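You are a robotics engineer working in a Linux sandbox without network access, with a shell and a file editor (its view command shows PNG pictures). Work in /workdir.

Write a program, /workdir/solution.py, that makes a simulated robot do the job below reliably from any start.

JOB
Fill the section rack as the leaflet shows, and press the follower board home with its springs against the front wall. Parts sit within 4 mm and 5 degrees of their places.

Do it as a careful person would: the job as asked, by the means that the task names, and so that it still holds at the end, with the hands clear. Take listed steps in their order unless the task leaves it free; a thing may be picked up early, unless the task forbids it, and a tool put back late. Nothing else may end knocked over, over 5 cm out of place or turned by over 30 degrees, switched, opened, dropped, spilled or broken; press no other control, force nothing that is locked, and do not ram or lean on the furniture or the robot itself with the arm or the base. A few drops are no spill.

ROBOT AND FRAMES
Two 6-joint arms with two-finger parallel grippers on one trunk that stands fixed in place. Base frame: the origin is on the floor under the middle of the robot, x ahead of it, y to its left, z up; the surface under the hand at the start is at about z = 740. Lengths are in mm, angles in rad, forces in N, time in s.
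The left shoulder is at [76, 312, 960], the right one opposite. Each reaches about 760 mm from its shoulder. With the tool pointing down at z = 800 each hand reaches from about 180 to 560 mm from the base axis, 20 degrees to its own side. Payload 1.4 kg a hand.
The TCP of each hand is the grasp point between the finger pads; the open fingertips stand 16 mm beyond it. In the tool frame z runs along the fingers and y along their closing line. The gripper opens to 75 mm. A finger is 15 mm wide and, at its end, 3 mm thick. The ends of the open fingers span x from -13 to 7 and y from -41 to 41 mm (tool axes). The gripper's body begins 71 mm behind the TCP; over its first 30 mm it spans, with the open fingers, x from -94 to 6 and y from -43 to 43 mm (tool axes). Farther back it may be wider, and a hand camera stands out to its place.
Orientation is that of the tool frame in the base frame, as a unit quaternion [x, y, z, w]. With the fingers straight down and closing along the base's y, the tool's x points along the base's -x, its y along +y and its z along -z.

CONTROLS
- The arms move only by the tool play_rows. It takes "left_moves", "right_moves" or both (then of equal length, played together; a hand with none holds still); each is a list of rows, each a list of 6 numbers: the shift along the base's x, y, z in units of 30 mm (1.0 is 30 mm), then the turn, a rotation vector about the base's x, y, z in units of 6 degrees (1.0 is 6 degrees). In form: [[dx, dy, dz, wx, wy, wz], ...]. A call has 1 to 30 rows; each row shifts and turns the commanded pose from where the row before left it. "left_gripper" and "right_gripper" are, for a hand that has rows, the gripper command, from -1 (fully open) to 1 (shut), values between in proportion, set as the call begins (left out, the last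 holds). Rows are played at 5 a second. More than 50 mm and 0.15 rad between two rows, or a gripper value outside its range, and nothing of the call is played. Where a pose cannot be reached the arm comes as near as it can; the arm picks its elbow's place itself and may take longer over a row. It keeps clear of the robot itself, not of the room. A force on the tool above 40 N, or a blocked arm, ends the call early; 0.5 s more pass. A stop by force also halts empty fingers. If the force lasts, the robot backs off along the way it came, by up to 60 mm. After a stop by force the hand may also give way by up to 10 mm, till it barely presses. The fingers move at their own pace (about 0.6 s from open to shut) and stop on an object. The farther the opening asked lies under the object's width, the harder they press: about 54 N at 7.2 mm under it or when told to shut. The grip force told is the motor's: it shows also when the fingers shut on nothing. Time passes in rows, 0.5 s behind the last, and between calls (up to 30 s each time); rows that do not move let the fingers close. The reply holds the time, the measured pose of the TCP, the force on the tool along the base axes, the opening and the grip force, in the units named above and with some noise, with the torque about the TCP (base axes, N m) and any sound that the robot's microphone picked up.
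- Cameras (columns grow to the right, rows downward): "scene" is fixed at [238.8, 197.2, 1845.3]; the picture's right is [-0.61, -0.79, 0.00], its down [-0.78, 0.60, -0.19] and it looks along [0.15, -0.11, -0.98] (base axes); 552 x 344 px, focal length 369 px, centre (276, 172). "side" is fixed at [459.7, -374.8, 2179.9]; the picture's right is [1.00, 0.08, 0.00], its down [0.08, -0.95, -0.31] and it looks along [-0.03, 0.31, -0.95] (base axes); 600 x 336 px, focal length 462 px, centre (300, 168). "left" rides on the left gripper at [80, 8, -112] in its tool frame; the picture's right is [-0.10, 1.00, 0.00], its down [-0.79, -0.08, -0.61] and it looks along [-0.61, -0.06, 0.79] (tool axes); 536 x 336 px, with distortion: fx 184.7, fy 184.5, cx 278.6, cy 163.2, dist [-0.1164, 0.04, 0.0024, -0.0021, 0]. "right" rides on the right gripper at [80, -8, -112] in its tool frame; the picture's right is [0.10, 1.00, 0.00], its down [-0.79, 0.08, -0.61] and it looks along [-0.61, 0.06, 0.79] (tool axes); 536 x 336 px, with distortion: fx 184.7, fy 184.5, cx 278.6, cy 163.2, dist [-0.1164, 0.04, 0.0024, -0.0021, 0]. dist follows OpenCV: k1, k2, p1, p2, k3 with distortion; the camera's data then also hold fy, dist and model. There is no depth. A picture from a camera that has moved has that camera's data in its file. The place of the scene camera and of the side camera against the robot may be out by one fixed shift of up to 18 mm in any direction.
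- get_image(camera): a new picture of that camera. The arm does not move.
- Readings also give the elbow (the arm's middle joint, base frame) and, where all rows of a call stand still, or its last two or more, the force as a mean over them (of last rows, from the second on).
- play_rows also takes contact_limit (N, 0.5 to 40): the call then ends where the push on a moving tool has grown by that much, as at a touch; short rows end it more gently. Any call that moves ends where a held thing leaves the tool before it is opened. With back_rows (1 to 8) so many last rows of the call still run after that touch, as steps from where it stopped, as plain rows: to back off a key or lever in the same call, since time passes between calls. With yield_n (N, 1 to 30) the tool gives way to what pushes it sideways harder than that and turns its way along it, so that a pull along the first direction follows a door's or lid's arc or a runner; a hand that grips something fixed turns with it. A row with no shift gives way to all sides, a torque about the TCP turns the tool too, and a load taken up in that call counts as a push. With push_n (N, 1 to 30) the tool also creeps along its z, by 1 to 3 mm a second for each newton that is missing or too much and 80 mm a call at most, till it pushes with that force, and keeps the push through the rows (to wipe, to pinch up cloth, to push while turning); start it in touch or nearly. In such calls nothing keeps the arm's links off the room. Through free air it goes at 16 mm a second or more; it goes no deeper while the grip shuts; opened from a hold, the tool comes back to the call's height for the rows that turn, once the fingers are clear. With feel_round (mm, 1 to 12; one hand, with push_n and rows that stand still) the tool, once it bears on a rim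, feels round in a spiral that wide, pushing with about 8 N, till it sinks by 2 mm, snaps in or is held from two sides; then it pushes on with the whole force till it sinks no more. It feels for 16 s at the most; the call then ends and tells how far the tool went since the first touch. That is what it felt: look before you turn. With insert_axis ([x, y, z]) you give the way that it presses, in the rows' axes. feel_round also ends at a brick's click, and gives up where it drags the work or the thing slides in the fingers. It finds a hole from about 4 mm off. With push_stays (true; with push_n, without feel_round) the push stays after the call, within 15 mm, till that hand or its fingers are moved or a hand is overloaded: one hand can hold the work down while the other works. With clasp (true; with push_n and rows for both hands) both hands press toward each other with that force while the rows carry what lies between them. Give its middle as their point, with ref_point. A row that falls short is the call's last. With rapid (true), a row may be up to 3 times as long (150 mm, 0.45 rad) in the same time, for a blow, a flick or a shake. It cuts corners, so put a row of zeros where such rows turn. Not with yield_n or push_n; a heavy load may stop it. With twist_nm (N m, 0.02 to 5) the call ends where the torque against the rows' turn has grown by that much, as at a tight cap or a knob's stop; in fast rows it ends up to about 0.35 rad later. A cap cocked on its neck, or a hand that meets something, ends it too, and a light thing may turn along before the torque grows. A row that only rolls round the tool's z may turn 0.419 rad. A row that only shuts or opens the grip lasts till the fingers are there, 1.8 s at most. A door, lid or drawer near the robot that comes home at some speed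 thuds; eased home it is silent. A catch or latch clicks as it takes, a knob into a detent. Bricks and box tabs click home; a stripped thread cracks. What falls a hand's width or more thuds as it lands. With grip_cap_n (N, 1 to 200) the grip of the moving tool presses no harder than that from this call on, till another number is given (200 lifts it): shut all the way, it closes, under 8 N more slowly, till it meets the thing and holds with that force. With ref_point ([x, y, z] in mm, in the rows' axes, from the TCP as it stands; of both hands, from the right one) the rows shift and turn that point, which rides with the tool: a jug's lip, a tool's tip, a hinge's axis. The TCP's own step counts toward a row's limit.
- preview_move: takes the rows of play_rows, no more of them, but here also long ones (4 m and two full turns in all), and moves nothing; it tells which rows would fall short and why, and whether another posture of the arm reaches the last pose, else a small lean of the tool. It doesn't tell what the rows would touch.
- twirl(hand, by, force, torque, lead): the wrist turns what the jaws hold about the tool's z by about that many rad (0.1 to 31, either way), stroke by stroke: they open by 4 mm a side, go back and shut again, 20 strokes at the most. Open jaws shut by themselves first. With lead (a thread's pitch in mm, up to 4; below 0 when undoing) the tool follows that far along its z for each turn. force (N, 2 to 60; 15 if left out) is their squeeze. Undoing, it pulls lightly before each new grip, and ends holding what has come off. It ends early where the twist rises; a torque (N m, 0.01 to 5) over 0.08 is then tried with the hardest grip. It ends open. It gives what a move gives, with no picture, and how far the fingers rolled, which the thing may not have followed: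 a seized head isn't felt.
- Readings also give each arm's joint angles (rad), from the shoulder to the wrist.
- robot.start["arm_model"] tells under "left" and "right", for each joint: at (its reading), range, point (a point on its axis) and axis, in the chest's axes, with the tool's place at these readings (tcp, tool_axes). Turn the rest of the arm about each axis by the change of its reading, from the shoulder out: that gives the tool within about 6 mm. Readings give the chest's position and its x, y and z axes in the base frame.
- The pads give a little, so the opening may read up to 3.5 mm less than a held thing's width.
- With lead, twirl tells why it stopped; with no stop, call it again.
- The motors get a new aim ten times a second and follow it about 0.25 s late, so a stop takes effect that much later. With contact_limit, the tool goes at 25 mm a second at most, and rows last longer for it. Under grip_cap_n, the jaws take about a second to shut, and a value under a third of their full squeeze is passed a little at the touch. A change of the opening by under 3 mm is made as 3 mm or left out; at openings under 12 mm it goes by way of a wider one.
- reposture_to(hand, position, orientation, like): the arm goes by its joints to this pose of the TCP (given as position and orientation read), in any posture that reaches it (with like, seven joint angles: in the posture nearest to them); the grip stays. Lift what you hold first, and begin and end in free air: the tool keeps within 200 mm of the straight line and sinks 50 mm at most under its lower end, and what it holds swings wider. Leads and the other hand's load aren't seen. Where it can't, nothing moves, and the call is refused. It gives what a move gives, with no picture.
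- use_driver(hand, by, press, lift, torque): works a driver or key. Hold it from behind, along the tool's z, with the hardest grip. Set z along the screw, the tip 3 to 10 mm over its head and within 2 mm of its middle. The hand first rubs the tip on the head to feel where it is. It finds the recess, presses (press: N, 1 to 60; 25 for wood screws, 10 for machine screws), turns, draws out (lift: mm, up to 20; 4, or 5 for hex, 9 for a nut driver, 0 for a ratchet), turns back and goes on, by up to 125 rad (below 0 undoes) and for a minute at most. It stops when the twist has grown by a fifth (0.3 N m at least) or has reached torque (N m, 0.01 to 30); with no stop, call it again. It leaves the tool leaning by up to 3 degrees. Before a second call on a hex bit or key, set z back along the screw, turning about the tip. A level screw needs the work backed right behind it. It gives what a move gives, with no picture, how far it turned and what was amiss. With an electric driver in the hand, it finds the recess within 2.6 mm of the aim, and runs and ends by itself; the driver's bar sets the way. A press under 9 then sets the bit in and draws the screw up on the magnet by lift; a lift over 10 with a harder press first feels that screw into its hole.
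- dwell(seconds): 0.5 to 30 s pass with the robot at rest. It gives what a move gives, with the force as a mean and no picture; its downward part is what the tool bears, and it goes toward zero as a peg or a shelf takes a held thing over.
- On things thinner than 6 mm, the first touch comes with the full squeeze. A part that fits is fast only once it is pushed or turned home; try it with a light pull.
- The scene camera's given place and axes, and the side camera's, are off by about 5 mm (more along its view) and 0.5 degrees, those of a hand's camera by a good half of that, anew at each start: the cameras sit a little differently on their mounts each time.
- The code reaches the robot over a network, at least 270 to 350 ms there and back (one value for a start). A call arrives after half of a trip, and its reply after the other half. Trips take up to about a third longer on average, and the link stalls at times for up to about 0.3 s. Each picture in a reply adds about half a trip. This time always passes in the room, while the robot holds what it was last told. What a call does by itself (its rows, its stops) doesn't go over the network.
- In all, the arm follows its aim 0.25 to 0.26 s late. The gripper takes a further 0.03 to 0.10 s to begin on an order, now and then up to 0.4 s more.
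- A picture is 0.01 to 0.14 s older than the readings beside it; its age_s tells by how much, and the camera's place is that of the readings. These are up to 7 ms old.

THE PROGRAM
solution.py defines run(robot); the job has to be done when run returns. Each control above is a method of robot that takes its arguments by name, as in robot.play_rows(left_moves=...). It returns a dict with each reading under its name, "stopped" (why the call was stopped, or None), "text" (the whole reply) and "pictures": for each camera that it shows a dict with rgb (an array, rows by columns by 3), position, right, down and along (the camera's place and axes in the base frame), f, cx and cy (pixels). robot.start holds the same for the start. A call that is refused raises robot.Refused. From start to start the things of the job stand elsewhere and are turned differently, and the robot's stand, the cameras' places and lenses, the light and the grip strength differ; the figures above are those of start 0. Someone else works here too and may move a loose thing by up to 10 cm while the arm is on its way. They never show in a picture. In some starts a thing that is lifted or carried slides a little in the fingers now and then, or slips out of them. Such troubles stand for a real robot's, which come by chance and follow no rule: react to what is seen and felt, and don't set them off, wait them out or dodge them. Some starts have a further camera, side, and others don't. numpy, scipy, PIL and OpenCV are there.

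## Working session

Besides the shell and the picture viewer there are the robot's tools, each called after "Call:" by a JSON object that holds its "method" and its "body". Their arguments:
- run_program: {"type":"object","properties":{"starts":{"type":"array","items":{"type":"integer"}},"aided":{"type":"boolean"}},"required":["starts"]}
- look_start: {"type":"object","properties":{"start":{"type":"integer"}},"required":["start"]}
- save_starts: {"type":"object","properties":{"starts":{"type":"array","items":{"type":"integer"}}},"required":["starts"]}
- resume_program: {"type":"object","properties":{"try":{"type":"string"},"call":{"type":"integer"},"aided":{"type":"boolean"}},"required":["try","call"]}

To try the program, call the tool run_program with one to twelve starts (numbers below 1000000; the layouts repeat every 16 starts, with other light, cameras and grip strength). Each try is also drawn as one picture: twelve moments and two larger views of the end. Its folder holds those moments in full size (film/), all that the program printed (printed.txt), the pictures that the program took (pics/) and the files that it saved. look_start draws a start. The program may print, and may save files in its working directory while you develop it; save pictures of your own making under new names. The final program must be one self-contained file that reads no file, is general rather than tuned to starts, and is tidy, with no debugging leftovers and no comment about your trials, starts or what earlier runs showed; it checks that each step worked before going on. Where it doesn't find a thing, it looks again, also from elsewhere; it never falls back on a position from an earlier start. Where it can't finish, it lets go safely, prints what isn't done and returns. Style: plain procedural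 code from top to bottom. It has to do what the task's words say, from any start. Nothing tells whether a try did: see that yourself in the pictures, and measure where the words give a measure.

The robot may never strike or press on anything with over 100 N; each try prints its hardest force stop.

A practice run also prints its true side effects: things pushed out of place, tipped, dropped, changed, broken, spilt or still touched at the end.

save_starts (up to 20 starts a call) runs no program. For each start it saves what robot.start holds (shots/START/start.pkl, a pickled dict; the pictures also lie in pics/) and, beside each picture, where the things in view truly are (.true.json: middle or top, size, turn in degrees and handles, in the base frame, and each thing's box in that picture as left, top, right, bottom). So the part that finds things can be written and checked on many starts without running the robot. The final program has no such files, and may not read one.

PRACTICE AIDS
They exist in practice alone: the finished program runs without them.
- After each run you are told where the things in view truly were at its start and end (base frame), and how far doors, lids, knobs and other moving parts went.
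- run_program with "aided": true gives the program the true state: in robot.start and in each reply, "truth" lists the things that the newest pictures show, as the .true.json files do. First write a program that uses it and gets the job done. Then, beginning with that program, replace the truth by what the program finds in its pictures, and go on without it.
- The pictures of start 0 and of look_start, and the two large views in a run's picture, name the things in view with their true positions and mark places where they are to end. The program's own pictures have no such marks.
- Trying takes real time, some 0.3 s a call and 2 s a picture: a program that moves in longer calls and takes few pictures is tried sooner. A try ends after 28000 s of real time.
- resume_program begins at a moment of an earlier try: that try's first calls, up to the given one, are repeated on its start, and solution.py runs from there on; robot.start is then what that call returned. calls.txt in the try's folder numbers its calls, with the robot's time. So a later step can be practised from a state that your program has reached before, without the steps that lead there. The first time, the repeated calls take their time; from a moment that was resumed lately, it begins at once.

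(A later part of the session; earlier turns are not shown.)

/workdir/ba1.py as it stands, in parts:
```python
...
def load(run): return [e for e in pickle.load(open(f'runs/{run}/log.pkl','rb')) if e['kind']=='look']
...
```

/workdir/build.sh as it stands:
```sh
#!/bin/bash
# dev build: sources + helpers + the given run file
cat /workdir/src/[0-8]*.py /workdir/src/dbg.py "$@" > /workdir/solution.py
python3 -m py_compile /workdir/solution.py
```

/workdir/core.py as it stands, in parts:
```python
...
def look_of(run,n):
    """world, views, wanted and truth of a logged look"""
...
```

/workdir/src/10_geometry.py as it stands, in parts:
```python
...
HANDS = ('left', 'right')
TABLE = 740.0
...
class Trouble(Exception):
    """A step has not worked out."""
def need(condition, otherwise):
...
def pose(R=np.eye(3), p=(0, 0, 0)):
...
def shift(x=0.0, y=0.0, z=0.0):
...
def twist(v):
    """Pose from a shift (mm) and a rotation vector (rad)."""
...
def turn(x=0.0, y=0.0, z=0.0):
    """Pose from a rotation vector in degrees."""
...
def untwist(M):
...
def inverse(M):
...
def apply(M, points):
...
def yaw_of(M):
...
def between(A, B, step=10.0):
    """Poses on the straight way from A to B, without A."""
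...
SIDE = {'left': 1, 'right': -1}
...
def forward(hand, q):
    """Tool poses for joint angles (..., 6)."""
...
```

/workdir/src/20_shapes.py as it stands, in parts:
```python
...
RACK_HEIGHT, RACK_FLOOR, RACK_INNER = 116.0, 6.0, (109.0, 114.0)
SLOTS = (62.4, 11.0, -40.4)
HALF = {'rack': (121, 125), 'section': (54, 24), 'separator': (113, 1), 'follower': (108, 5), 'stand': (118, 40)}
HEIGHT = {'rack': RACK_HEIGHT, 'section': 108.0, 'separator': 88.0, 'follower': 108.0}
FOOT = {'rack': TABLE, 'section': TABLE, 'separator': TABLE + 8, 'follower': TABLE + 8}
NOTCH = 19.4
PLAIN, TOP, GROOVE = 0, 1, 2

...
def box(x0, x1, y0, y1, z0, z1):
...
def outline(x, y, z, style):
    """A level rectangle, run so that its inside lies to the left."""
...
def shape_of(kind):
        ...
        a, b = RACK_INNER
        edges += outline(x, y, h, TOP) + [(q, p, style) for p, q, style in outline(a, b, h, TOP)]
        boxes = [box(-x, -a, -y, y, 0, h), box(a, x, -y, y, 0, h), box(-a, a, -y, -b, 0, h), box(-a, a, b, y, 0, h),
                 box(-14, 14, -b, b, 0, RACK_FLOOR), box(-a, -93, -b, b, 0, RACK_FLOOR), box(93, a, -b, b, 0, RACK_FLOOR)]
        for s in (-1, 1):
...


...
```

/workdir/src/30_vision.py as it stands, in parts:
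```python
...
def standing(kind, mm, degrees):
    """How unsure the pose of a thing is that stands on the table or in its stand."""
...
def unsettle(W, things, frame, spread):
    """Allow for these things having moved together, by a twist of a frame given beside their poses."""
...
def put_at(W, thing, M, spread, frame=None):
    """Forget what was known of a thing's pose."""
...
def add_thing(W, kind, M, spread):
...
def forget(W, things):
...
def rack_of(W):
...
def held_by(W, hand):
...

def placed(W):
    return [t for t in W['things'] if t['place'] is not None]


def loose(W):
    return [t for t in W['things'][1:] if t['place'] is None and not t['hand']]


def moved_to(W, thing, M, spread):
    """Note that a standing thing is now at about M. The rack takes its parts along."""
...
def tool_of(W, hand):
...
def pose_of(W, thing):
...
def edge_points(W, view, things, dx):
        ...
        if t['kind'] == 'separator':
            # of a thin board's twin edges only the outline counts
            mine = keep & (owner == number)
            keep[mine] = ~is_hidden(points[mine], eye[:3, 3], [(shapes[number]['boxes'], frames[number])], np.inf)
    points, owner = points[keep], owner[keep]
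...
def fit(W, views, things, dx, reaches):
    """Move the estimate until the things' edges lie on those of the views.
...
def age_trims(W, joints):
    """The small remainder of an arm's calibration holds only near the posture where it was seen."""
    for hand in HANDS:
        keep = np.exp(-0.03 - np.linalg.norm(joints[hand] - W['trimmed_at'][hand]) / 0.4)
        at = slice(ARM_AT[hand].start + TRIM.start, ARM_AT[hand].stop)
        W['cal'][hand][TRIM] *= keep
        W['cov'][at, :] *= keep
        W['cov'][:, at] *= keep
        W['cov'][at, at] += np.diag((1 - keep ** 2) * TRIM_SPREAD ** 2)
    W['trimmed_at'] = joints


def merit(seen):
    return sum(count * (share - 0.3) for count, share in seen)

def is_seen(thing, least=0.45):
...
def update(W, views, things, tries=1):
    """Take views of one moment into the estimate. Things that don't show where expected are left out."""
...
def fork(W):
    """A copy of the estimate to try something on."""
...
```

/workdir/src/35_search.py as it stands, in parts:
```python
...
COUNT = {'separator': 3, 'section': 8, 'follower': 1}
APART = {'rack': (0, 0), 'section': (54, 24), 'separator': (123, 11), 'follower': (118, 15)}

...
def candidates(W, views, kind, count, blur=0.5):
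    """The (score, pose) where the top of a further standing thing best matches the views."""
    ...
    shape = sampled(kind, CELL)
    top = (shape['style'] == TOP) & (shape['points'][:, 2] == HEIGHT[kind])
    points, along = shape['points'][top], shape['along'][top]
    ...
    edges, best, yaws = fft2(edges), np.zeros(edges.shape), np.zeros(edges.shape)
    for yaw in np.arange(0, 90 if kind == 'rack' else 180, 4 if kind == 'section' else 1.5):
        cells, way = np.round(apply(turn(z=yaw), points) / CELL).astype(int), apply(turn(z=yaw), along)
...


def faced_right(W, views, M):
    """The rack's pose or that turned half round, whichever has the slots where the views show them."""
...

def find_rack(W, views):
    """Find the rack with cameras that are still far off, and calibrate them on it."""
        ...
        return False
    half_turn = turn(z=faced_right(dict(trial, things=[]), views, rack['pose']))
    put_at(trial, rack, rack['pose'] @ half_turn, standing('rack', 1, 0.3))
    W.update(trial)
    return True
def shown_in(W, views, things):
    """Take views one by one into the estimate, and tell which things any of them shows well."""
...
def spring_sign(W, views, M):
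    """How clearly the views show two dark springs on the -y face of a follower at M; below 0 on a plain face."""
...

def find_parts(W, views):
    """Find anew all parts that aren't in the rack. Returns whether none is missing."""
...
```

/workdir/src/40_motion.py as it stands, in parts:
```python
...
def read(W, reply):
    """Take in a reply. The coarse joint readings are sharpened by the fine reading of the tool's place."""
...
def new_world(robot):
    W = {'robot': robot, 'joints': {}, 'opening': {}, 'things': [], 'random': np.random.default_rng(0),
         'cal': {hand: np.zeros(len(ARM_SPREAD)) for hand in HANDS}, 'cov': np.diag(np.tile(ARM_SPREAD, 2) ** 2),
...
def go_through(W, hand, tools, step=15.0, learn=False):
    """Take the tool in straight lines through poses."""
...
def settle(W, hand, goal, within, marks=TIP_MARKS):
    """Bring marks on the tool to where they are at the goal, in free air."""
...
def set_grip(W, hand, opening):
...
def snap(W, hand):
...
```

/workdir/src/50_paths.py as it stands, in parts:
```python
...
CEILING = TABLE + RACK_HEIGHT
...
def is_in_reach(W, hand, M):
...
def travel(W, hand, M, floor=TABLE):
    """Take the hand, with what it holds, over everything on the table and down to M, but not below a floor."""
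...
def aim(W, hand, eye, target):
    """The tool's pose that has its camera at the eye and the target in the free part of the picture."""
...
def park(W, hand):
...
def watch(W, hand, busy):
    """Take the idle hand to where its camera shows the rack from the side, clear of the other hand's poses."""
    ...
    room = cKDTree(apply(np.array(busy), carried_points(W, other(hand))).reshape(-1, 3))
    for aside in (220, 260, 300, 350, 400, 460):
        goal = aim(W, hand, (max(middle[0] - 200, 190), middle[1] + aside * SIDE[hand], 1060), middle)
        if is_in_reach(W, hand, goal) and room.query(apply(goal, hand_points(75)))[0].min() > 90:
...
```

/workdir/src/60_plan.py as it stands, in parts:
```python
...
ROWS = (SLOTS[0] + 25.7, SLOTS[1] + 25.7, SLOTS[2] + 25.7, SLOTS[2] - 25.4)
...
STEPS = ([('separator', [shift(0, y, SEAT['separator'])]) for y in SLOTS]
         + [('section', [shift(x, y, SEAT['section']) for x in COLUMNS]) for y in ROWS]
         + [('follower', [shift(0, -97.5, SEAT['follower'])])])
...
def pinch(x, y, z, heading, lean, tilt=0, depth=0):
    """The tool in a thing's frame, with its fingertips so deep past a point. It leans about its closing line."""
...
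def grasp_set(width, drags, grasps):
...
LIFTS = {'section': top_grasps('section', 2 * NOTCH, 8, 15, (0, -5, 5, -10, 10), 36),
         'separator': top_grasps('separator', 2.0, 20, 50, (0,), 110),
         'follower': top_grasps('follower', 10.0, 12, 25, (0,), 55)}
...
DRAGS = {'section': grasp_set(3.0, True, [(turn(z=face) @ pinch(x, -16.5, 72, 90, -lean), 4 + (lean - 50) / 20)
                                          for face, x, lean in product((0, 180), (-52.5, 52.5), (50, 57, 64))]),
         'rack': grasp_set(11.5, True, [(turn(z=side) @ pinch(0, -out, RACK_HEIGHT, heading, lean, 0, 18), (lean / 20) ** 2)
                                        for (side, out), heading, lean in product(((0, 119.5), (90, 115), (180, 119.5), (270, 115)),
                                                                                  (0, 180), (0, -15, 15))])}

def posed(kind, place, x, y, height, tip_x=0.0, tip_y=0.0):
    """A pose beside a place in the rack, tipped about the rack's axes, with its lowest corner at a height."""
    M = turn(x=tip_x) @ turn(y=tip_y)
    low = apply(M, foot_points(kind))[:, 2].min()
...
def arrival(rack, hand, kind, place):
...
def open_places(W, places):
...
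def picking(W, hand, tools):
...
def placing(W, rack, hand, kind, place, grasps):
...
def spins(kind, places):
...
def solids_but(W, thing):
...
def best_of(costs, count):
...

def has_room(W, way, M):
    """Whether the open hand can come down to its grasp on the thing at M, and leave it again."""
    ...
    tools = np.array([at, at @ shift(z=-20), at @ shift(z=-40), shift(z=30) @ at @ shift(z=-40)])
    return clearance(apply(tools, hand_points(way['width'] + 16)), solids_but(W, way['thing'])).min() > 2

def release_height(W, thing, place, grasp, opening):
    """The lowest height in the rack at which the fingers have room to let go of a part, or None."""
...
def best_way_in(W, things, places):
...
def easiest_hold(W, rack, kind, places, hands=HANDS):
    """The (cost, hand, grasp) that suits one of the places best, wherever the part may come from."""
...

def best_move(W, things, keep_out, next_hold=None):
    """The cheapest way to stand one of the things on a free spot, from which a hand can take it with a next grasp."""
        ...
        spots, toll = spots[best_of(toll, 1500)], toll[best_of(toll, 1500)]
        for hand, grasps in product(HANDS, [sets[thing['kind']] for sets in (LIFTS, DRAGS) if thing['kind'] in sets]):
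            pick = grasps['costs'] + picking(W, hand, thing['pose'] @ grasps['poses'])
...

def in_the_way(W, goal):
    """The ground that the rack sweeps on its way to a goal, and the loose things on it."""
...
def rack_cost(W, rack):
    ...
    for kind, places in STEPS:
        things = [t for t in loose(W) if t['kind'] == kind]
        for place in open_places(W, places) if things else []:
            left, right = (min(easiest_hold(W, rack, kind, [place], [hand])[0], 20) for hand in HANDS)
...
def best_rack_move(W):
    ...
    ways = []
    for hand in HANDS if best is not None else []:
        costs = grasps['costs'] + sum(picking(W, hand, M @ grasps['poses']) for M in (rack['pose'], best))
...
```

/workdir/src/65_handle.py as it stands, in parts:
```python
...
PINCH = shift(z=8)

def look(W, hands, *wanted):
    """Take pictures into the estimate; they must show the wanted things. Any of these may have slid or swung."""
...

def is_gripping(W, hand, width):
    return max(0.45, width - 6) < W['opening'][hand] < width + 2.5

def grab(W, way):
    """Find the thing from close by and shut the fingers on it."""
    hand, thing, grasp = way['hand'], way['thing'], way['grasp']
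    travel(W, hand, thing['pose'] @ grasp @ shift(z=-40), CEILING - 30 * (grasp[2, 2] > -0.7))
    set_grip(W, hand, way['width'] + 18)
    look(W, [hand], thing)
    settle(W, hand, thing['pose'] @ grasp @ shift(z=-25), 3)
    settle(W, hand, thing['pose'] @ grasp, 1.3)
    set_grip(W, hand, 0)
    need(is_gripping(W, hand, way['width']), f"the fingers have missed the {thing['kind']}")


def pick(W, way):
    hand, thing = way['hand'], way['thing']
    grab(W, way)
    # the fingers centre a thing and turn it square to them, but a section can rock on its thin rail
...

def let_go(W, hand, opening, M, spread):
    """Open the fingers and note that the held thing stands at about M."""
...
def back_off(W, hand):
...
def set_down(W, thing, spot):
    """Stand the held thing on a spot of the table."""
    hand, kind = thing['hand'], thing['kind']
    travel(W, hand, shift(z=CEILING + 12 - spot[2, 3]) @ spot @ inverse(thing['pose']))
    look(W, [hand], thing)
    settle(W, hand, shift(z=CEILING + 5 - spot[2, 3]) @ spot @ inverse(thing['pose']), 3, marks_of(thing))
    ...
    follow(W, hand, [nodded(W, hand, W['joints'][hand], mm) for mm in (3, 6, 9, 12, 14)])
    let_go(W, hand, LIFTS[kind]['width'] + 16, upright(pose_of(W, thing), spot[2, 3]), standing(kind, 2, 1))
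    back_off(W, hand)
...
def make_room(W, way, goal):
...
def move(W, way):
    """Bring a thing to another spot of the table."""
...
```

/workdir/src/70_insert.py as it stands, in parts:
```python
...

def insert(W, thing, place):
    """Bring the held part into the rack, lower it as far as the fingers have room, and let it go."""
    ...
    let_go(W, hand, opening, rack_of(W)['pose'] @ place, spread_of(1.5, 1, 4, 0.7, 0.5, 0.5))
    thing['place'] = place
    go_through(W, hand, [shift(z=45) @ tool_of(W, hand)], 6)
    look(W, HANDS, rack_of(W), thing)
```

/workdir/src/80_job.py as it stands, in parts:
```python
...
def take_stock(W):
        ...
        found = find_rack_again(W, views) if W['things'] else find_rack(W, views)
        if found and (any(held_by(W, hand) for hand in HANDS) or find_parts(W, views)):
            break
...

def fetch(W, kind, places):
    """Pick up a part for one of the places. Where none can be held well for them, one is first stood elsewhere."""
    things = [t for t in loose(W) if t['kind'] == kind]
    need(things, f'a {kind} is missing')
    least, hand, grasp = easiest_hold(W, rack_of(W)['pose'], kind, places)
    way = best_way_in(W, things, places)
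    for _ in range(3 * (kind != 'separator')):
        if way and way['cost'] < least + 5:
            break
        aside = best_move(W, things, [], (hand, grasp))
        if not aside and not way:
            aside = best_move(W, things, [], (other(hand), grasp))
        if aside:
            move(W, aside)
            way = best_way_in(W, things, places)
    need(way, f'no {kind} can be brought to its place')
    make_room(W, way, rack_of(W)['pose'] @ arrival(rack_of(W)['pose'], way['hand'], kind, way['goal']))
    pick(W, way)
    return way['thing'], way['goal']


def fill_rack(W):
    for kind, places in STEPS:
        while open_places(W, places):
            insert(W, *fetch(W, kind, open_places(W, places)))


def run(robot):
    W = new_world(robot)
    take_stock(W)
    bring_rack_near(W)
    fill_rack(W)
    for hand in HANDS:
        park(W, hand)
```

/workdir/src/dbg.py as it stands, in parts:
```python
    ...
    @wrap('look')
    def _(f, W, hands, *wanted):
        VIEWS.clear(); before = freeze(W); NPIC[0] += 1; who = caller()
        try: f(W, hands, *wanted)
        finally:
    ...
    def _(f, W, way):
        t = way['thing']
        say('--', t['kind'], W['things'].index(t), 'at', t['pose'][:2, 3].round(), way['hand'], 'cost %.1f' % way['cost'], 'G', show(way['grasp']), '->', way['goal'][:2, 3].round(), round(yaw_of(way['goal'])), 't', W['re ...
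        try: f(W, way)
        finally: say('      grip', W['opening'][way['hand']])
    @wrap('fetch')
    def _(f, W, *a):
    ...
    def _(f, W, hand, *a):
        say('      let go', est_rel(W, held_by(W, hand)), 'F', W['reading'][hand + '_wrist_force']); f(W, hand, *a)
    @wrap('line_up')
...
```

View /workdir/v/a.jpg

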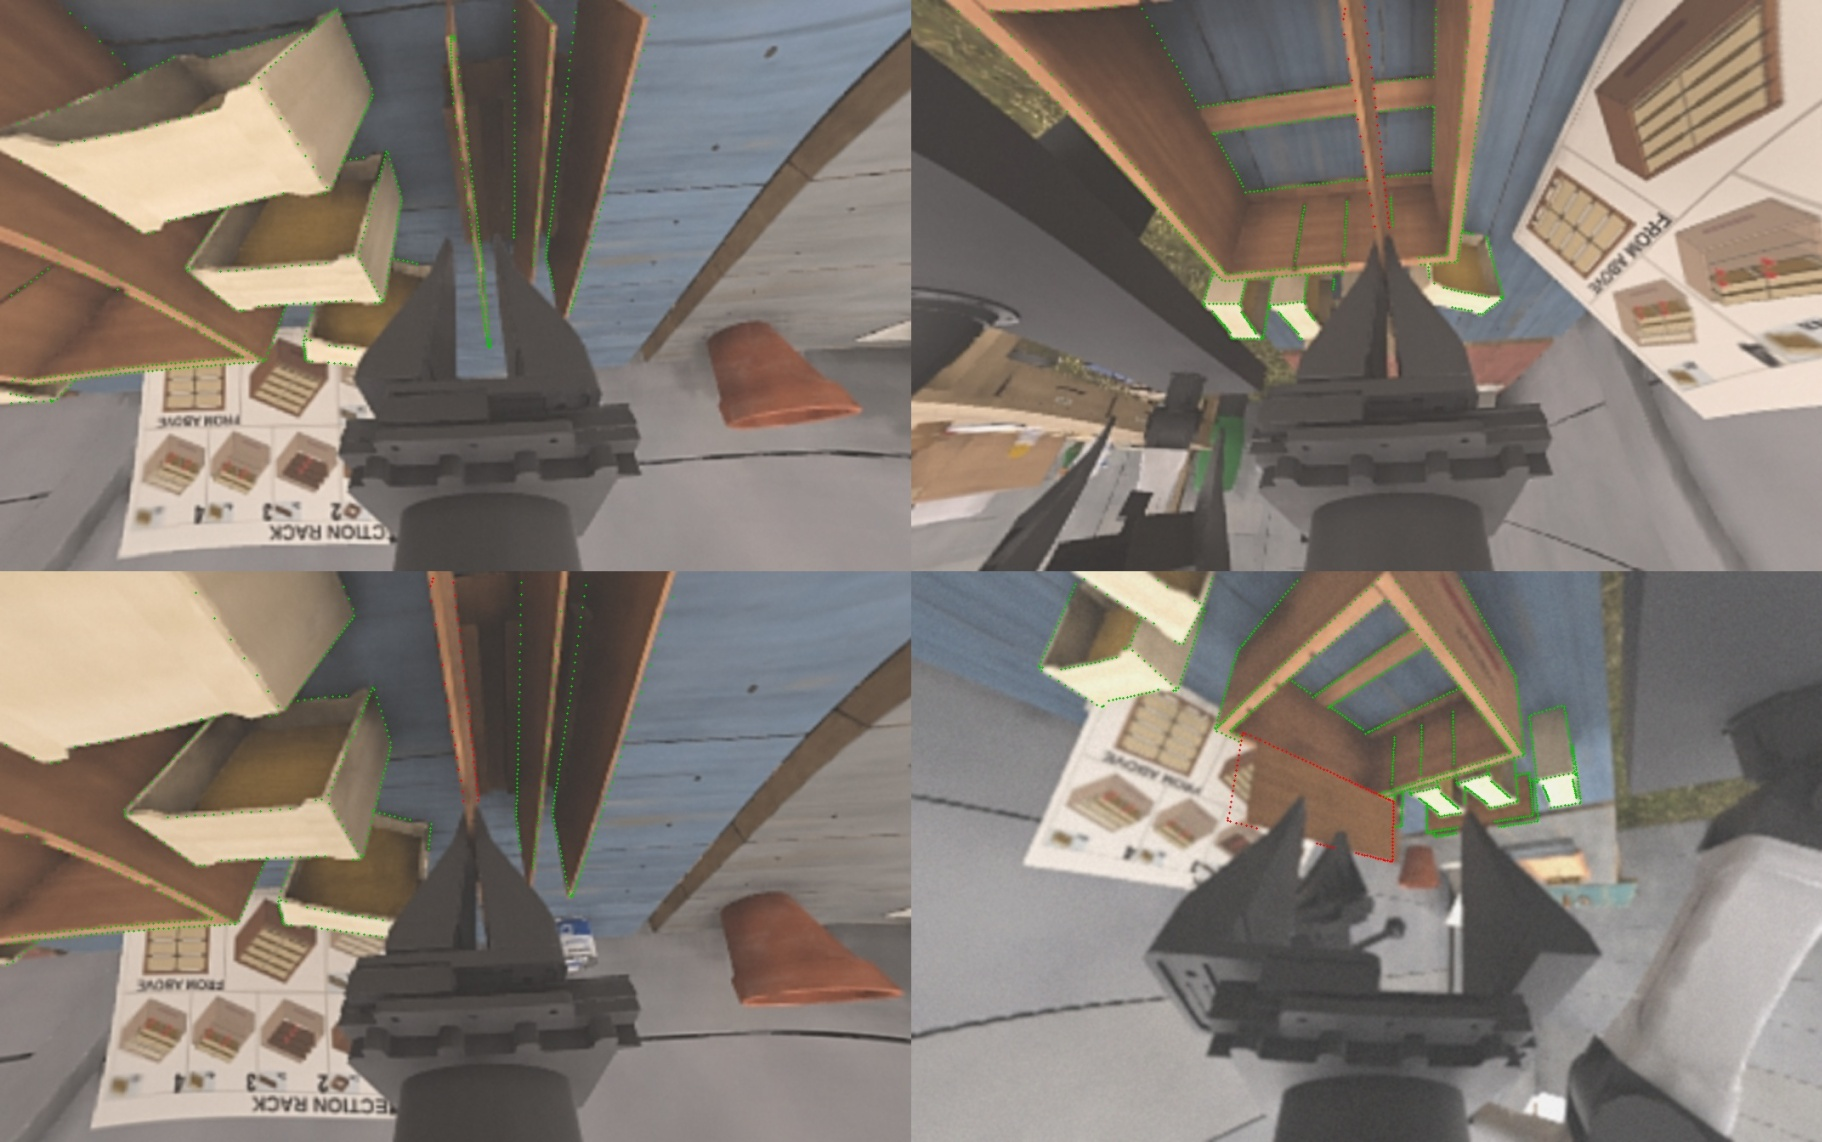

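```bash
cd /workdir && rm -rf src_v3 && cp -r src src_v3 && python3 - <<'EOF'
def sub(p, old, new):
    s = open(p).read()
    assert s.count(old) == 1, (p, old, s.count(old))
    open(p, 'w').write(s.replace(old, new))

# shapes
sub('src/20_shapes.py', "HALF = {'rack': (121, 125), 'section': (54, 24), 'separator': (113, 1), 'follower': (108, 5), 'stand': (118, 40)}\nHEIGHT = {'rack': RACK_HEIGHT, 'section': 108.0, 'separator': 88.0, 'follower': 108.0}\nFOOT = {'rack': TABLE, 'section': TABLE, 'separator': TABLE + 8, 'follower': TABLE + 8}",
 "HALF = {'rack': (121, 125), 'section': (54, 24), 'lying section': (54, 54), 'separator': (113, 1), 'follower': (108, 5),\n        'stand': (118, 40)}\nHEIGHT = {'rack': RACK_HEIGHT, 'section': 108.0, 'lying section': 48.0, 'separator': 88.0, 'follower': 108.0}\nFOOT = {kind: TABLE + 8 * (kind in ('separator', 'follower')) for kind in HEIGHT}")
sub('src/20_shapes.py', """    else:
        edges += outline(x, y, h, TOP)
    return""", """    elif kind == 'lying section':
        edges = [e for e in edges if e[0][0] == e[1][0]]
        boxes = [box(-x, x, -y, y, 0, 24 + COMB), box(-x, -51, -y, y, 0, h), box(51, x, -y, y, 0, h),
                 box(-x, x, -y, -51, 0, 24 + NOTCH), box(-x, x, 51, y, 0, 24 + NOTCH)]
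        edges += outline(51, 51, 24 + COMB, PLAIN)
        for s in (-1, 1):
            edges += [((s * x, -s * y, h), (s * x, s * y, h), TOP),
                      ((s * 36, s * y, 24 + NOTCH), (-s * 36, s * y, 24 + NOTCH), TOP),
                      ((s * 36, s * y, 24 - NOTCH), (-s * 36, s * y, 24 - NOTCH), PLAIN)]
    else:
        edges += outline(x, y, h, TOP)
    return""")
sub('src/20_shapes.py', "NOTCH = 19.4\n", "NOTCH, COMB = 19.4, 14.0\n")

# vision
sub('src/30_vision.py', "    return [t for t in W['things'] if t['place'] is not None]\n", "    return [t for t in W['things'] if t['place'] is not None and not t['hand']]\n")
sub('src/30_vision.py', """            # of a thin board's twin edges only the outline counts
            mine = keep & (owner == number)
""", """            # of a thin board's twin edges only the outline counts, and its ends don't when it is seen edge-on
            if abs(apply(inverse(frames[number]), [eye[:3, 3]])[0, 1]) < 30:
                keep &= (owner != number) | (np.abs(along @ frames[number][:3, 0]) > 0.9)
            mine = keep & (owner == number)
""")
open('src/30_vision.py', 'a').write('''

def adopt(W, trial):
    for thing, copy in zip(W['things'], trial['things']):
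        thing.update(copy)
    W.update(trial, things=W['things'])
''')
sub('src/35_search.py', "(shape['points'][:, 2] == HEIGHT[kind])", "(shape['points'][:, 2] > HEIGHT[kind] - 5)")
sub('src/35_search.py', "APART = {'rack': (0, 0), 'section': (54, 24), ", "APART = {'rack': (0, 0), 'section': (54, 24), 'lying section': (40, 40), ")
sub('src/35_search.py', "np.arange(0, 90 if kind == 'rack' else 180, 4 if kind == 'section' else 1.5)", "np.arange(0, 90 if kind == 'rack' else 180, 4 if 'section' in kind else 1.5)")

# look
s = open('src/65_handle.py').read()
old = s[s.index("def look("):s.index("def is_gripping")]
new = '''def refit(W, views, wanted, wide):
    """The merit and the estimate that views give if the wanted things have moved a little, or widely."""
    trial = fork(W)
    rack, things = rack_of(trial), []
    moved_to(trial, rack, rack['pose'], (4 if wide else 1) * spread_of(1, 1, 0, 0, 0, 0.3))
    for thing, copy in zip(W['things'], trial['things']):
        if thing in wanted and thing['hand']:
            unsettle(trial, [copy], PINCH, spread_of(7, 0.3, 4, 1, 7, 0.8) if wide else spread_of(0.5, 0.1, 0.5, 0.3, 1.5 * len(views), 0.3))
        elif thing in wanted and copy is not rack:
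            unsettle(trial, [copy], copy['pose'], (4 if wide else 1) * spread_of(2.5, 2.5, 0, 0, 0, 1.5))
        # separators in their stand are too easily taken for one another
        if thing in wanted or thing['kind'] != 'separator' or thing not in loose(W):
            things.append(copy)
    return update(trial, views, things, 14 if wide else len(views)), trial


def look(W, hands, *wanted, thorough=False):
    """Take pictures into the estimate; they must show the wanted things."""
    views = [snap(W, hand) for hand in hands]
    score, best = refit(W, views, wanted, False)
    if thorough or not all(is_seen(copy, 0.62) for thing, copy in zip(W['things'], best['things']) if thing in wanted):
        wide_score, wide = refit(W, views, wanted, True)
        best = wide if wide_score > score + 3 else best
    adopt(W, best)
    for thing in wanted:
        need(is_seen(thing, 0.58 if thing['kind'] == 'rack' else 0.47), f"the {thing['kind']} is not where it should be")


'''
open('src/65_handle.py', 'w').write(s.replace(old, new))
EOF
for a in "023_start6 1" "023_start6 3" "023_start12 5" "023_start1 86"; do python3 - $a <<'EOF'
import sys; sys.path.insert(0,'/workdir')
from core import *
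import core
W,views,wanted=look_of(sys.argv[1],int(sys.argv[2]))
vs=iter(views); core.snap=lambda W,h: next(vs)
t0=time.time()
try: look(W,[v['hand'] for v in views],*wanted,thorough=len(views)>1)
except Trouble as e: print(e)
t=wanted[-1]
print(sys.argv[1:],'%.1fs'%(time.time()-t0),[round(x['seen'][1],2) for x in wanted],est_rel(W,t) if t['kind']!='rack' else show(t['pose']),truth_rel(W,t))
EOF
done
```

```text
['023_start6', '1'] 0.1s [np.float64(0.76)] c [-319.2   47.8   51.9] z 7.9..8.0 rot [-1.3 -1.2 86.1] T [-318.5   46.3   52. ] tilt 1 foot 8 R 401 150 -86
['023_start6', '3'] 3.7s [np.float64(0.83), np.float64(0.64)] c [-17.1  61.1 180.7] z 133.9..139.6 rot [-0.1 -1.5 -0.6] T [-17.8  60.4 182. ] tilt 2 foot 134 R 401 150 -86
the rack is not where it should be
['023_start12', '5'] 1.6s [np.float64(0.55)] [489.4 -73.5 740.1] [-85.2  -0.   -0. ] T [ 0.  0. 58.] tilt 0 foot 0 R 467 -77 -85
['023_start1', '86'] 4.8s [np.float64(0.75), np.float64(0.88)] c [ 52.7 -88.8  60. ] z 5.2..6.8 rot [0.3 0.8 0.3] T [ 55. -88.  60.] tilt 0 foot 6 R 371 58 -90
```

```bash
cd /workdir && cat > ed.py <<'EOF'
def sub(p, old, new):
    p = '/workdir/src/' + p
    s = open(p).read()
    assert s.count(old) == 1, (p, old, s.count(old))
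    open(p, 'w').write(s.replace(old, new))
def block(p, start, end, new):
    p = '/workdir/src/' + p
    s = open(p).read()
    a = s.index(start); b = s.index(end, a) if end else len(s)
    open(p, 'w').write(s[:a] + new + s[b:])
EOF
python3 - <<'EOF'
from ed import *
sub('30_vision.py', "def placed(W):", '''def free_hands(W):
    return [hand for hand in HANDS if not held_by(W, hand)]


def placed(W):''')
sub('30_vision.py', "def loose(W):\n    return [t for t in W['things'][1:] if t['place'] is None and not t['hand']]", "def loose(W, kind=None):\n    return [t for t in W['things'][1:] if t['place'] is None and not t['hand'] and kind in (None, t['kind'])]")

# search
block('35_search.py', "def find_parts", None, '''def best_turn(W, views, kind, M, angles):
    """A thing's pose turned by that of the angles at which its edges match the views best."""
    results = []
    for angle in angles:
        trial = fork(W)
        thing = add_thing(trial, kind, M @ turn(z=angle), standing(kind, 1, 0.3) * (1 if kind == 'rack' else 3))
        results.append((merit(fit(trial, views, [thing], np.zeros(len(trial['cov'])), (8, 5, 3, 2.5, 2))[2]), angle))
    return M @ turn(z=max(results)[1])


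def find_parts(W, views):
    """Find anew all parts that aren't in the rack. Returns whether none is missing."""
    forget(W, loose(W))
    for kind, least in (('section', 0.42), ('follower', 0.45), ('separator', 0.3), ('lying section', 0.3)):
        part = kind.split()[-1]
        missing = COUNT[part] - sum(t['kind'] == part for t in W['things'])
        found = [M for score, M in candidates(W, views, kind, missing) if score > least] if missing else []
        if kind == 'follower':
            found = [max(M, M @ turn(z=180), key=lambda N: spring_sign(W, views, N)) for M in found]
        if kind == 'lying section':
            found = [best_turn(W, views, kind, M, (0, 90)) for M in found]
        things = [add_thing(W, kind, M, standing(kind, 4, 2)) for M in found]
        if things and kind != 'separator':
            shown_in(W, views, things)
    return len(W['things']) > sum(COUNT.values())
''')
s = open('src/35_search.py').read()
bt = s[s.index("def best_turn"):s.index("def find_parts")]
sub('35_search.py', bt, '')
block('35_search.py', "def faced_right", "def find_rack(", bt)
sub('35_search.py', """    half_turn = turn(z=faced_right(dict(trial, things=[]), views, rack['pose']))
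    put_at(trial, rack, rack['pose'] @ half_turn, standing('rack', 1, 0.3))
""", """    # only the slots tell the rack's front from its back
    put_at(trial, rack, best_turn(dict(trial, things=[]), views, 'rack', rack['pose'], (0, 180)), standing('rack', 1, 0.3))
""")

# paths
sub('50_paths.py', "    for aside in (220, 260, 300, 350, 400, 460):\n", "    for aside in (220, 260, 300, 350, 400, 460) * (hand in free_hands(W)):\n")

# plan
sub('60_plan.py', "\n\ndef posed(", '''# A lying section is stood up by that strip, too. LIES are the section's own frames in that of a lying one.
RIGHTS = grasp_set(3.0, False, [(pinch(x, -COMB - 1 - corner * np.cos(np.radians(lean)), 60, 90 * s, -lean * s), ((lean - 50) / 15) ** 2)
                                for x, (s, corner), lean in product((-52.5, 52.5), ((1, 3), (-1, 7)), range(35, 71, 7))])
LIES = [turn(z=angle) @ shift(0, -54, 24) @ turn(x=-90) for angle in (0, 180)]


def posed(''')
sub('60_plan.py', "def has_room(W, way, M):", "def has_room(W, way, M, spare=16, least=2):")
sub('60_plan.py', "hand_points(way['width'] + 16)), solids_but(W, way['thing'])).min() > 2", "hand_points(way['width'] + spare)), solids_but(W, way['thing'])).min() > least")
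sub('60_plan.py', "def best_move(W, things, keep_out, next_hold=None):", "def best_move(W, things, keep_out, next_hold=None, grasp_sets=None):")
sub('60_plan.py', "        for hand, grasps in product(HANDS, [sets[thing['kind']] for sets in (LIFTS, DRAGS) if thing['kind'] in sets]):", "        for hand, grasps in product(free_hands(W), grasp_sets or [sets[thing['kind']] for sets in (LIFTS, DRAGS) if thing['kind'] in sets]):")
sub('60_plan.py', "def in_the_way(", '''def best_righting(W):
    """The cheapest way to stand a lying section up on a free spot."""
    ways = []
    for thing, lie in product(loose(W, 'lying section'), LIES):
        trial = fork(W)
        section = trial['things'][W['things'].index(thing)]
        section.update(kind='section', pose=thing['pose'] @ lie)
        way = best_move(trial, [section], [], grasp_sets=[RIGHTS])
        ways += [dict(way, thing=thing, lie=lie)] if way else []
    return min(ways, key=lambda way: way['cost'], default=None)


def best_regrasp(W, thing):
    """The cheapest way to take a part that is in the rack by its top again."""
    grasps, ways = LIFTS[thing['kind']], []
    for hand in HANDS:
        costs = grasps['costs'] + sum(picking(W, hand, M @ grasps['poses']) for M in (thing['pose'], rack_of(W)['pose'] @ thing['place']))
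        ways += [{'cost': costs[k], 'thing': thing, 'hand': hand, 'grasp': grasps['poses'][k], 'width': grasps['width']}
                 for k in best_of(costs, 20)]
    for spare, least in ((9, 0.5), (5, -1.5)):
        for way in sorted(ways, key=lambda way: way['cost']):
            if has_room(W, way, thing['pose'], spare, least):
                return dict(way, spare=spare)
    return None


def in_the_way(''')
sub('60_plan.py', "        things = [t for t in loose(W) if t['kind'] == kind]\n", "        things = loose(W, kind)\n")
sub('60_plan.py', "    for hand in HANDS if best is not None else []:", "    for hand in free_hands(W) if best is not None else []:")

# handle
sub('65_handle.py', "    set_grip(W, hand, way['width'] + 18)\n    look(W, [hand], thing)\n    settle", "    set_grip(W, hand, way['width'] + way.get('spare', 18))\n    look(W, [hand], thing)\n    settle")
block('65_handle.py', "def pick(", "def let_go", '''def lift(W, way):
    """Lift the grabbed thing a little and see how it lies in the hand."""
    hand, thing = way['hand'], way['thing']
    # the fingers centre a thing and turn it square to them, but a section can rock on its thin rail
    rail = way['width'] == 2 * NOTCH
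    off = untwist(inverse(tool_of(W, hand)) @ thing['pose'] @ way['grasp'] @ PINCH) - untwist(PINCH)
    thing.update(hand=hand, width=way['width'], home=way['goal'] if 'lie' in way else thing['pose'])
    put_at(W, thing, PINCH @ twist(off * [1, 0, 1, rail, 1, 0]) @ inverse(way['grasp'] @ PINCH),
           spread_of(1.5, 0.5, 1.5, 2 if rail else 0.5, 1.5, 0.5), PINCH)
    go_through(W, hand, [shift(z=25) @ tool_of(W, hand)])
    need(is_gripping(W, hand, way['width']), f"the {thing['kind']} has slipped out")
    look(W, [hand], thing)


''')
sub('65_handle.py', "    let_go(W, hand, LIFTS[kind]['width'] + 16, upright", "    let_go(W, hand, thing['width'] + 16, upright")
sub('65_handle.py', "    travel(W, hand, shift(z=CEILING + 12 - spot[2, 3]) @ spot @ inverse(thing['pose']))\n    look(W, [hand], thing)", "    travel(W, hand, shift(z=CEILING + 12 - spot[2, 3]) @ spot @ inverse(thing['pose']))\n    look(W, [hand], thing, thorough=True)")
sub('65_handle.py', "        pick(W, way)\n        set_down(W, way['thing'], way['goal'])\n", '''        grab(W, way)
        lift(W, way)
        set_down(W, way['thing'], way['goal'])


def stand_up(W, way):
    thing, lying = way['thing'], dict(way, grasp=way['lie'] @ way['grasp'])
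    make_room(W, lying, shift(z=140) @ way['goal'] @ inverse(way['lie']))
    grab(W, lying)
    thing.update(kind='section', pose=thing['pose'] @ way['lie'])
    lift(W, way)
    set_down(W, thing, way['goal'])
''')

# insert
block('70_insert.py', "def insert(", None, '''def release(W, thing):
    """Lower a part that is in its cell as far as the fingers have room, and let it go."""
    hand, kind, place = thing['hand'], thing['kind'], thing['place']
    heights = {opening: release_height(W, thing, place, inverse(thing['pose']), opening) or 30
               for opening in thing['width'] + np.array([4, 7, 10])}
    opening = min(heights, key=lambda opening: heights[opening] - 0.6 * opening)
    height, first = heights[opening], min(92, foot_heights(W, thing).min() - 5)
    lead(W, thing, posed(kind, place, 0, 0, first), posed(kind, place, 0, 0, height + 8), step=8)
    lead(W, thing, posed(kind, place, 0, 0, height - 4 * (height == place[2, 3])))
    let_go(W, hand, opening, rack_of(W)['pose'] @ place, spread_of(1.5, 1, 4, 0.7, 0.5, 0.5))
    # rising in the plane of the fingers, they don't hook the part
    M = tool_of(W, hand)
    go_through(W, hand, [shift(*way * ([0, 0, 1] - M[2, 1] * M[:3, 1])) @ M for way in (15, 45)], 4)


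def insert(W, thing, place):
    """Bring the held part into its cell of the rack and let it go."""
    hand, kind = thing['hand'], thing['kind']
    above = tool_for(W, thing, arrival(rack_of(W)['pose'], hand, kind, place))
    travel(W, hand, above)
    watch(W, other(hand), list(between(above, tool_for(W, thing, place), 40)) + [above])
    look(W, HANDS, rack_of(W), thing, thorough=True)
    for stray in (0, 0, -0.7, 0.7, -1.2, 1.2):
        if ENTER[kind](W, thing, place, stray):
            thing['place'] = place
            release(W, thing)
            return
        lead(W, thing, shift(z=RACK_HEIGHT + 6 - foot_heights(W, thing).min()) @ in_rack(W, thing), step=5)
    raise Trouble(f'the {kind} does not go in')


def offset_of(W, thing):
    """The way from a part's place to its middle, along the rack's axes."""
    middle = [(0, 0, HEIGHT[thing['kind']] / 2)]
    return (apply(in_rack(W, thing), middle) - apply(thing['place'], middle))[0]


def is_seated(W, thing):
    """Whether a part is off its place by at most 3 mm in the directions in which it is free."""
    x, y, z = offset_of(W, thing)
    return max(-x * np.sign(thing['place'][0, 3]), -y, z) < 3.2 and max(abs(x), y, -z) < 5


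def press(W, thing, beyond):
    """Press on the middle of a board's top edge with the shut fingers, aiming so far beyond its seat."""
    rack, top = rack_of(W)['pose'], HEIGHT[thing['kind']]
    pushes = np.array([pinch(0, 0, top, heading, lean) @ shift(x=-2) for heading in (0, 180) for lean in range(-25, 26, 5)])
    down = shift(z=thing['place'][2, 3] - in_rack(W, thing)[2, 3] - beyond)
    costs = {hand: 10 * (1 + pushes[:, 2, 2]) + picking(W, hand, thing['pose'] @ pushes) for hand in HANDS}
    hand = min(HANDS, key=lambda hand: costs[hand].min() + np.linalg.norm(tool_of(W, hand)[:3, 3] - rack[:3, 3]) / 50)
    at = thing['pose'] @ pushes[costs[hand].argmin()]
    watch(W, other(hand), [tool_of(W, hand), shift(z=40) @ at, at])
    travel(W, hand, shift(z=25) @ at)
    set_grip(W, hand, 0)
    look(W, HANDS, rack_of(W), thing)
    at = thing['pose'] @ pushes[costs[hand].argmin()]
    settle(W, hand, shift(z=6) @ at, 1.2)
    go_through(W, hand, [at, down @ at], 3)
    go_through(W, hand, [shift(z=45) @ at], 6)
    unsettle(W, [thing], thing['pose'], spread_of(1, 1, 6, 0.5, 1, 0.3))


def seat_parts(W, parts):
    """See that parts stand at their places, and put them right where they don't. The follower is pressed home."""
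    for attempt in range(4):
        look(W, HANDS, rack_of(W), *parts)
        part = next((t for t in parts if not is_seated(W, t) or (t['kind'] == 'follower' and not attempt)), None)
        if part is None:
            W['unchecked'] = []
            return
        need(attempt < 3, f"a {part['kind']} does not sit at its place")
        if part['kind'] == 'follower':
            press(W, part, (10, 25, 45)[attempt])
        else:
            way = best_regrasp(W, part)
            need(way, f"a {part['kind']} is off its place and cannot be taken again")
            make_room(W, way, part['pose'])
            grab(W, way)
            lift(W, way)
            release(W, part)
''')

# job
block('80_job.py', "def fetch(", None, '''def fetch(W, kind, places):
    """Pick up a part for one of the places. Where none can be held well for them, one is first stood elsewhere."""
    rack = rack_of(W)['pose']
    for thing in filter(None, [held_by(W, hand) for hand in HANDS]):
        return thing, min(spins(kind, places), key=lambda M: placing(W, rack, thing['hand'], kind, M, inverse(thing['pose'])))
    if kind == 'section' and not loose(W, kind):
        way = best_righting(W)
        need(way, 'a section is missing or cannot be stood up')
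        stand_up(W, way)
    things = loose(W, kind)
    need(things, f'a {kind} is missing')
    least, hand, grasp = easiest_hold(W, rack, kind, places)
    way = best_way_in(W, things, places)
    for _ in range(3 * (kind != 'separator')):
        if way and way['cost'] < least + 5:
            break
        aside = best_move(W, things, [], (hand, grasp))
        if not aside and not way:
            aside = best_move(W, things, [], (other(hand), grasp))
        if aside:
            move(W, aside)
            way = best_way_in(W, things, places)
    need(way, f'no {kind} can be brought to its place')
    make_room(W, way, rack @ arrival(rack, way['hand'], kind, way['goal']))
    grab(W, way)
    lift(W, way)
    return way['thing'], way['goal']


def fill_rack(W):
    if W['unchecked']:
        for hand in HANDS:
            watch(W, hand, [tool_of(W, other(hand))])
        seat_parts(W, W['unchecked'])
    for kind, places in STEPS:
        while open_places(W, places):
            thing, place = fetch(W, kind, open_places(W, places))
            insert(W, thing, place)
            seat_parts(W, W['unchecked'])


def clear_hands(W):
    """Let go of all but a part that is still safely carried, and draw the hands back."""
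    for hand in HANDS:
        thing = held_by(W, hand)
        if thing and thing['place'] is not None:
            let_go(W, hand, thing['width'] + 5, rack_of(W)['pose'] @ thing['place'], spread_of(3, 3, 4, 1, 1, 1))
        elif thing and not is_gripping(W, hand, thing['width']):
            forget(W, [thing])
        elif not thing and W['reading'][hand + '_grasp_force'] > 5:
            set_grip(W, hand, W['opening'][hand] + 8)
        M = tool_of(W, hand)
        if hand in free_hands(W) and M[2, 3] < CEILING + 20 and is_in_reach(W, hand, M @ shift(z=-40)):
            back_off(W, hand)
    for hand in sorted(HANDS, key=lambda hand: -SIDE[hand] * tool_of(W, hand)[1, 3]):
        park(W, hand)


def put_back(W, kinds):
    for thing in [t for t in W['things'] if t['hand'] and t['kind'] in kinds]:
        set_down(W, thing, thing['home'])


def work(W):
    for _ in range(12):
        try:
            clear_hands(W)
            take_stock(W)
            put_back(W, ['section'])
            bring_rack_near(W)
            fill_rack(W)
            return
        except (Trouble, W['robot'].Refused) as trouble:
            print(f'Taking a fresh look, since {trouble}.')


def run(robot):
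    W = new_world(robot)
    work(W)
    for _ in range(3):
        try:
            clear_hands(W)
            put_back(W, COUNT)
            clear_hands(W)
            break
        except (Trouble, robot.Refused) as trouble:
            print(f'The hands are not clear yet, since {trouble}.')
    for kind, places in STEPS:
        if open_places(W, places):
            print(f'Not done: a {kind} is missing in the rack.')
    for thing in W['unchecked']:
        print(f"Not done: a {thing['kind']} may be off its place.")
''')
sub('70_insert.py', "            thing['place'] = place\n", "            thing['place'] = place\n            W['unchecked'] = [t for t in placed(W) if t['place'][1, 3] == place[1, 3]] + [thing]\n")
sub('40_motion.py', "'things': [], 'random'", "'things': [], 'unchecked': [], 'random'")
sub('80_job.py', """    for hand in HANDS:
        park(W, hand)
    for hand in HANDS:
        if not held_by(W, hand):
            set_grip(W, hand, 75)
            for lookout in LOOKOUTS:
                eye, target = (np.array(lookout) + W['random'].uniform(-stray, stray, (2, 3)) * [1, 1, 0]) * [1, SIDE[hand], 1]
                if is_in_reach(W, hand, aim(W, hand, eye, target)):
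                    travel(W, hand, aim(W, hand, eye, target), CEILING + 32)
                    views.append(snap(W, hand))
            park(W, hand)
""", """    for hand in free_hands(W):
        set_grip(W, hand, 75)
        for lookout in LOOKOUTS:
            eye, target = (np.array(lookout) + W['random'].uniform(-stray, stray, (2, 3)) * [1, 1, 0]) * [1, SIDE[hand], 1]
            if is_in_reach(W, hand, aim(W, hand, eye, target)):
                travel(W, hand, aim(W, hand, eye, target), CEILING + 32)
                views.append(snap(W, hand))
        park(W, hand)
""")
sub('80_job.py', "(any(held_by(W, hand) for hand in HANDS) or find_parts(W, views))", "(len(free_hands(W)) < 2 or find_parts(W, views))")
# dbg
sub('dbg.py', "    def _(f, W, hands, *wanted):", "    def _(f, W, hands, *wanted, **kw):")
sub('dbg.py', "        try: f(W, hands, *wanted)", "        try: f(W, hands, *wanted, **kw)")
sub('dbg.py', "'->', way['goal'][:2, 3].round(), round(yaw_of(way['goal'])), 't'", "'->', way.get('goal', np.eye(4))[:2, 3].round(), round(yaw_of(way.get('goal', np.eye(4)))), 't'")
sub('dbg.py', "say('      let go', est_rel(W, held_by(W, hand)), 'F', W['reading'][hand + '_wrist_force'])", "say('      let go', est_rel(W, held_by(W, hand)), 'open %.0f' % a[0])")
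sub('dbg.py', "    @wrap('fetch')", """    @wrap('clear_hands')
    def _(f, W):
        NSTATE[0] += 1; save_state(W, 's%d' % NSTATE[0]); return f(W)
    @wrap('fetch')""")
EOF
cat > ex/r2.py <<'EOF'

def run(robot):
    W = pickle.load(open('/workdir/runs/023_start13/look_070.pkl', 'rb'))['before']; W['robot'] = Counted(robot); read(W, robot.start)
    W['unchecked'] = []; held_by(W, 'right')['width'] = 38.8; W['command']['right'] = forward('right', W['joints']['right'])
    clear_hands(W); take_stock(W)
EOF
./build.sh ex/r2.py
```

```text
(no output)
```

Call:
{"method": "resume_program", "body": {"try": "runs/023_start13", "call": 469, "aided": true}}

```text
start 13: the program ran to its end; ended at 1115 s after 22 calls; force stops 0; side effects: sr sec7 is still touched; picture: runs/029_start13/film.png
truly, at the start (base frame, mm): section rack middle [431.0, 11.0, 798.0], turned -87.0 degrees; separator middle [425.0, 389.0, 792.0], turned 0.0 degrees; separator middle [425.0, 356.0, 792.0], turned 0.0 degrees; separator middle [425.0, 321.0, 792.0], turned 0.0 degrees; comb section middle [521.0, 237.0, 794.0], turned -88.0 degrees; comb section middle [506.0, -247.0, 794.0], turned -99.0 degrees; comb section middle [436.0, 223.0, 794.0], turned -97.0 degrees; comb section middle [420.0, -251.0, 794.0], turned -93.0 degrees; comb section middle [346.0, 226.0, 794.0], turned -88.0 degrees; comb section middle [334.0, -218.0, 794.0], turned -90.0 degrees; comb section middle [268.0, 237.0, 794.0], turned -89.0 degrees; comb section middle [245.0, -208.0, 794.0], turned -82.0 degrees; sprung follower board middle [425.0, -354.0, 802.0], turned -180.0 degrees
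truly, at the end (base frame, mm): section rack middle [360.0, -6.0, 798.0], turned -87.0 degrees; separator middle [320.0, -8.0, 800.0], turned -87.0 degrees; separator middle [371.0, -6.0, 800.0], turned -87.0 degrees; separator middle [423.0, -3.0, 800.0], turned -87.0 degrees; comb section middle [521.0, 237.0, 794.0], turned -88.0 degrees; comb section middle [506.0, -247.0, 794.0], turned -99.0 degrees; comb section middle [446.0, 52.0, 800.0], turned 93.0 degrees; comb section middle [451.0, -56.0, 800.0], turned 93.0 degrees; comb section middle [395.0, 51.0, 800.0], turned 93.0 degrees; comb section middle [401.0, -58.0, 800.0], turned 93.0 degrees; comb section middle [342.0, 42.0, 800.0], turned 93.0 degrees; comb section middle [330.0, -376.0, 955.0], turned -4.0 degrees; sprung follower board middle [425.0, -354.0, 802.0], turned -180.0 degrees
```

```bash
cd /workdir; cat runs/029*/out.txt | cut -c1-260
```

```text
STATE s1 t 1055.7 calls 0
stock 9 views rac(360,-2,-86) sec(519,242,93) sec(508,-243,81) sec(19,0,-0) fol(428,-356,-180)
   l dq [0.2 0.8 0.2 2.2 1.5 0.5] sag [ 0.3 -0.2  0.6] base [ 6.9  1.3 -0.6  0.  -0.  -0. ] mount [ 2.1  0.6 -0. ] [-0.1 -0.3  0.2]
   r dq [ 0.4  1.2  0.5 -3.2 -0.8  1.5] sag [ 0.4 -0.2  0.3] base [-8.5 -2.5  1.2 -0.  -0.   0. ] mount [1.2 3.4 3.6] [-0.2 -0.1  0.2]
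STATE s2 t 1114.8 calls 22
```

```bash
cd /workdir && cat > ex/r2.py <<'EOF'

def run(robot):
    W = pickle.load(open('/workdir/runs/023_start13/look_070.pkl', 'rb'))['before']; W['robot'] = Counted(robot); read(W, robot.start)
    hand = 'right'; thing = held_by(W, hand); W['unchecked'] = []; thing['width'] = 38.8
    look(W, [hand], thing)
    place = shift(54.3, ROWS[2], 6)
    try: travel(W, hand, tool_for(W, thing, arrival(rack_of(W)['pose'], hand, 'section', place)))
    except Trouble: pass
    clear_hands(W); take_stock(W)
EOF
./build.sh ex/r2.py
```

```text
(no output)
```

Call:
{"method": "resume_program", "body": {"try": "runs/023_start13", "call": 467, "aided": true}}

```text
start 13: the program ran to its end; ended at 1125 s after 26 calls; force stops 0; side effects: sr sec7 is still touched; picture: runs/030_start13/film.png
truly, at the start (base frame, mm): section rack middle [431.0, 11.0, 798.0], turned -87.0 degrees; separator middle [425.0, 389.0, 792.0], turned 0.0 degrees; separator middle [425.0, 356.0, 792.0], turned 0.0 degrees; separator middle [425.0, 321.0, 792.0], turned 0.0 degrees; comb section middle [521.0, 237.0, 794.0], turned -88.0 degrees; comb section middle [506.0, -247.0, 794.0], turned -99.0 degrees; comb section middle [436.0, 223.0, 794.0], turned -97.0 degrees; comb section middle [420.0, -251.0, 794.0], turned -93.0 degrees; comb section middle [346.0, 226.0, 794.0], turned -88.0 degrees; comb section middle [334.0, -218.0, 794.0], turned -90.0 degrees; comb section middle [268.0, 237.0, 794.0], turned -89.0 degrees; comb section middle [245.0, -208.0, 794.0], turned -82.0 degrees; sprung follower board middle [425.0, -354.0, 802.0], turned -180.0 degrees
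truly, at the end (base frame, mm): section rack middle [360.0, -6.0, 798.0], turned -87.0 degrees; separator middle [320.0, -8.0, 800.0], turned -87.0 degrees; separator middle [371.0, -6.0, 800.0], turned -87.0 degrees; separator middle [423.0, -3.0, 800.0], turned -87.0 degrees; comb section middle [521.0, 237.0, 794.0], turned -88.0 degrees; comb section middle [506.0, -247.0, 794.0], turned -99.0 degrees; comb section middle [446.0, 52.0, 800.0], turned 93.0 degrees; comb section middle [451.0, -56.0, 800.0], turned 93.0 degrees; comb section middle [395.0, 51.0, 800.0], turned 93.0 degrees; comb section middle [401.0, -58.0, 800.0], turned 93.0 degrees; comb section middle [342.0, 42.0, 800.0], turned 93.0 degrees; comb section middle [326.0, -387.0, 953.0], turned -6.0 degrees; sprung follower board middle [425.0, -354.0, 802.0], turned -180.0 degrees
```

```bash
cd /workdir; cat runs/030*/out.txt | cut -c1-260
```

```text
    1 run       92 c [ 196.  -128.3   79.6] z 25.1..26.1 rot [-0.6 -0.3  4.9] T [ 196.7 -126.5   80. ] tilt 0 foot 26 R 360 -6 -87
STATE s1 t 1063.8 calls 4
stock 9 views rac(360,-2,-86) sec(519,242,93) sec(508,-243,81) sec(17,-2,-0) fol(428,-356,-180)
   l dq [0.2 0.8 0.2 2.2 1.5 0.5] sag [ 0.3 -0.2  0.6] base [ 6.9  1.2 -0.6  0.  -0.  -0. ] mount [ 2.1  0.6 -0. ] [-0.1 -0.3  0.2]
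   r dq [ 0.4  1.2  0.5 -3.2 -0.8  1.5] sag [ 0.4 -0.2  0.3] base [-8.5 -2.5  1.2 -0.  -0.   0. ] mount [1.3 3.4 3.6] [-0.2 -0.1  0.2]
STATE s2 t 1124.6 calls 26
```

```bash
cd /workdir && cat > ex/r2.py <<'EOF'

def run(robot):
    W = pickle.load(open('/workdir/runs/023_start13/look_070.pkl', 'rb'))['before']; W['robot'] = Counted(robot); read(W, robot.start)
    hand = 'right'; thing = held_by(W, hand); W['unchecked'] = []; thing['width'] = 38.8
    look(W, [hand], thing)
    M = shift(90, 5, 15) @ pose_of(W, thing)
    M = shift(*M[:3, 3]) @ turn(y=-32) @ pose(M[:3, :3])
    go_through(W, hand, [M @ inverse(thing['pose'])])
    set_grip(W, hand, 75)
    clear_hands(W); take_stock(W)
EOF
./build.sh ex/r2.py
```

```text
(no output)
```

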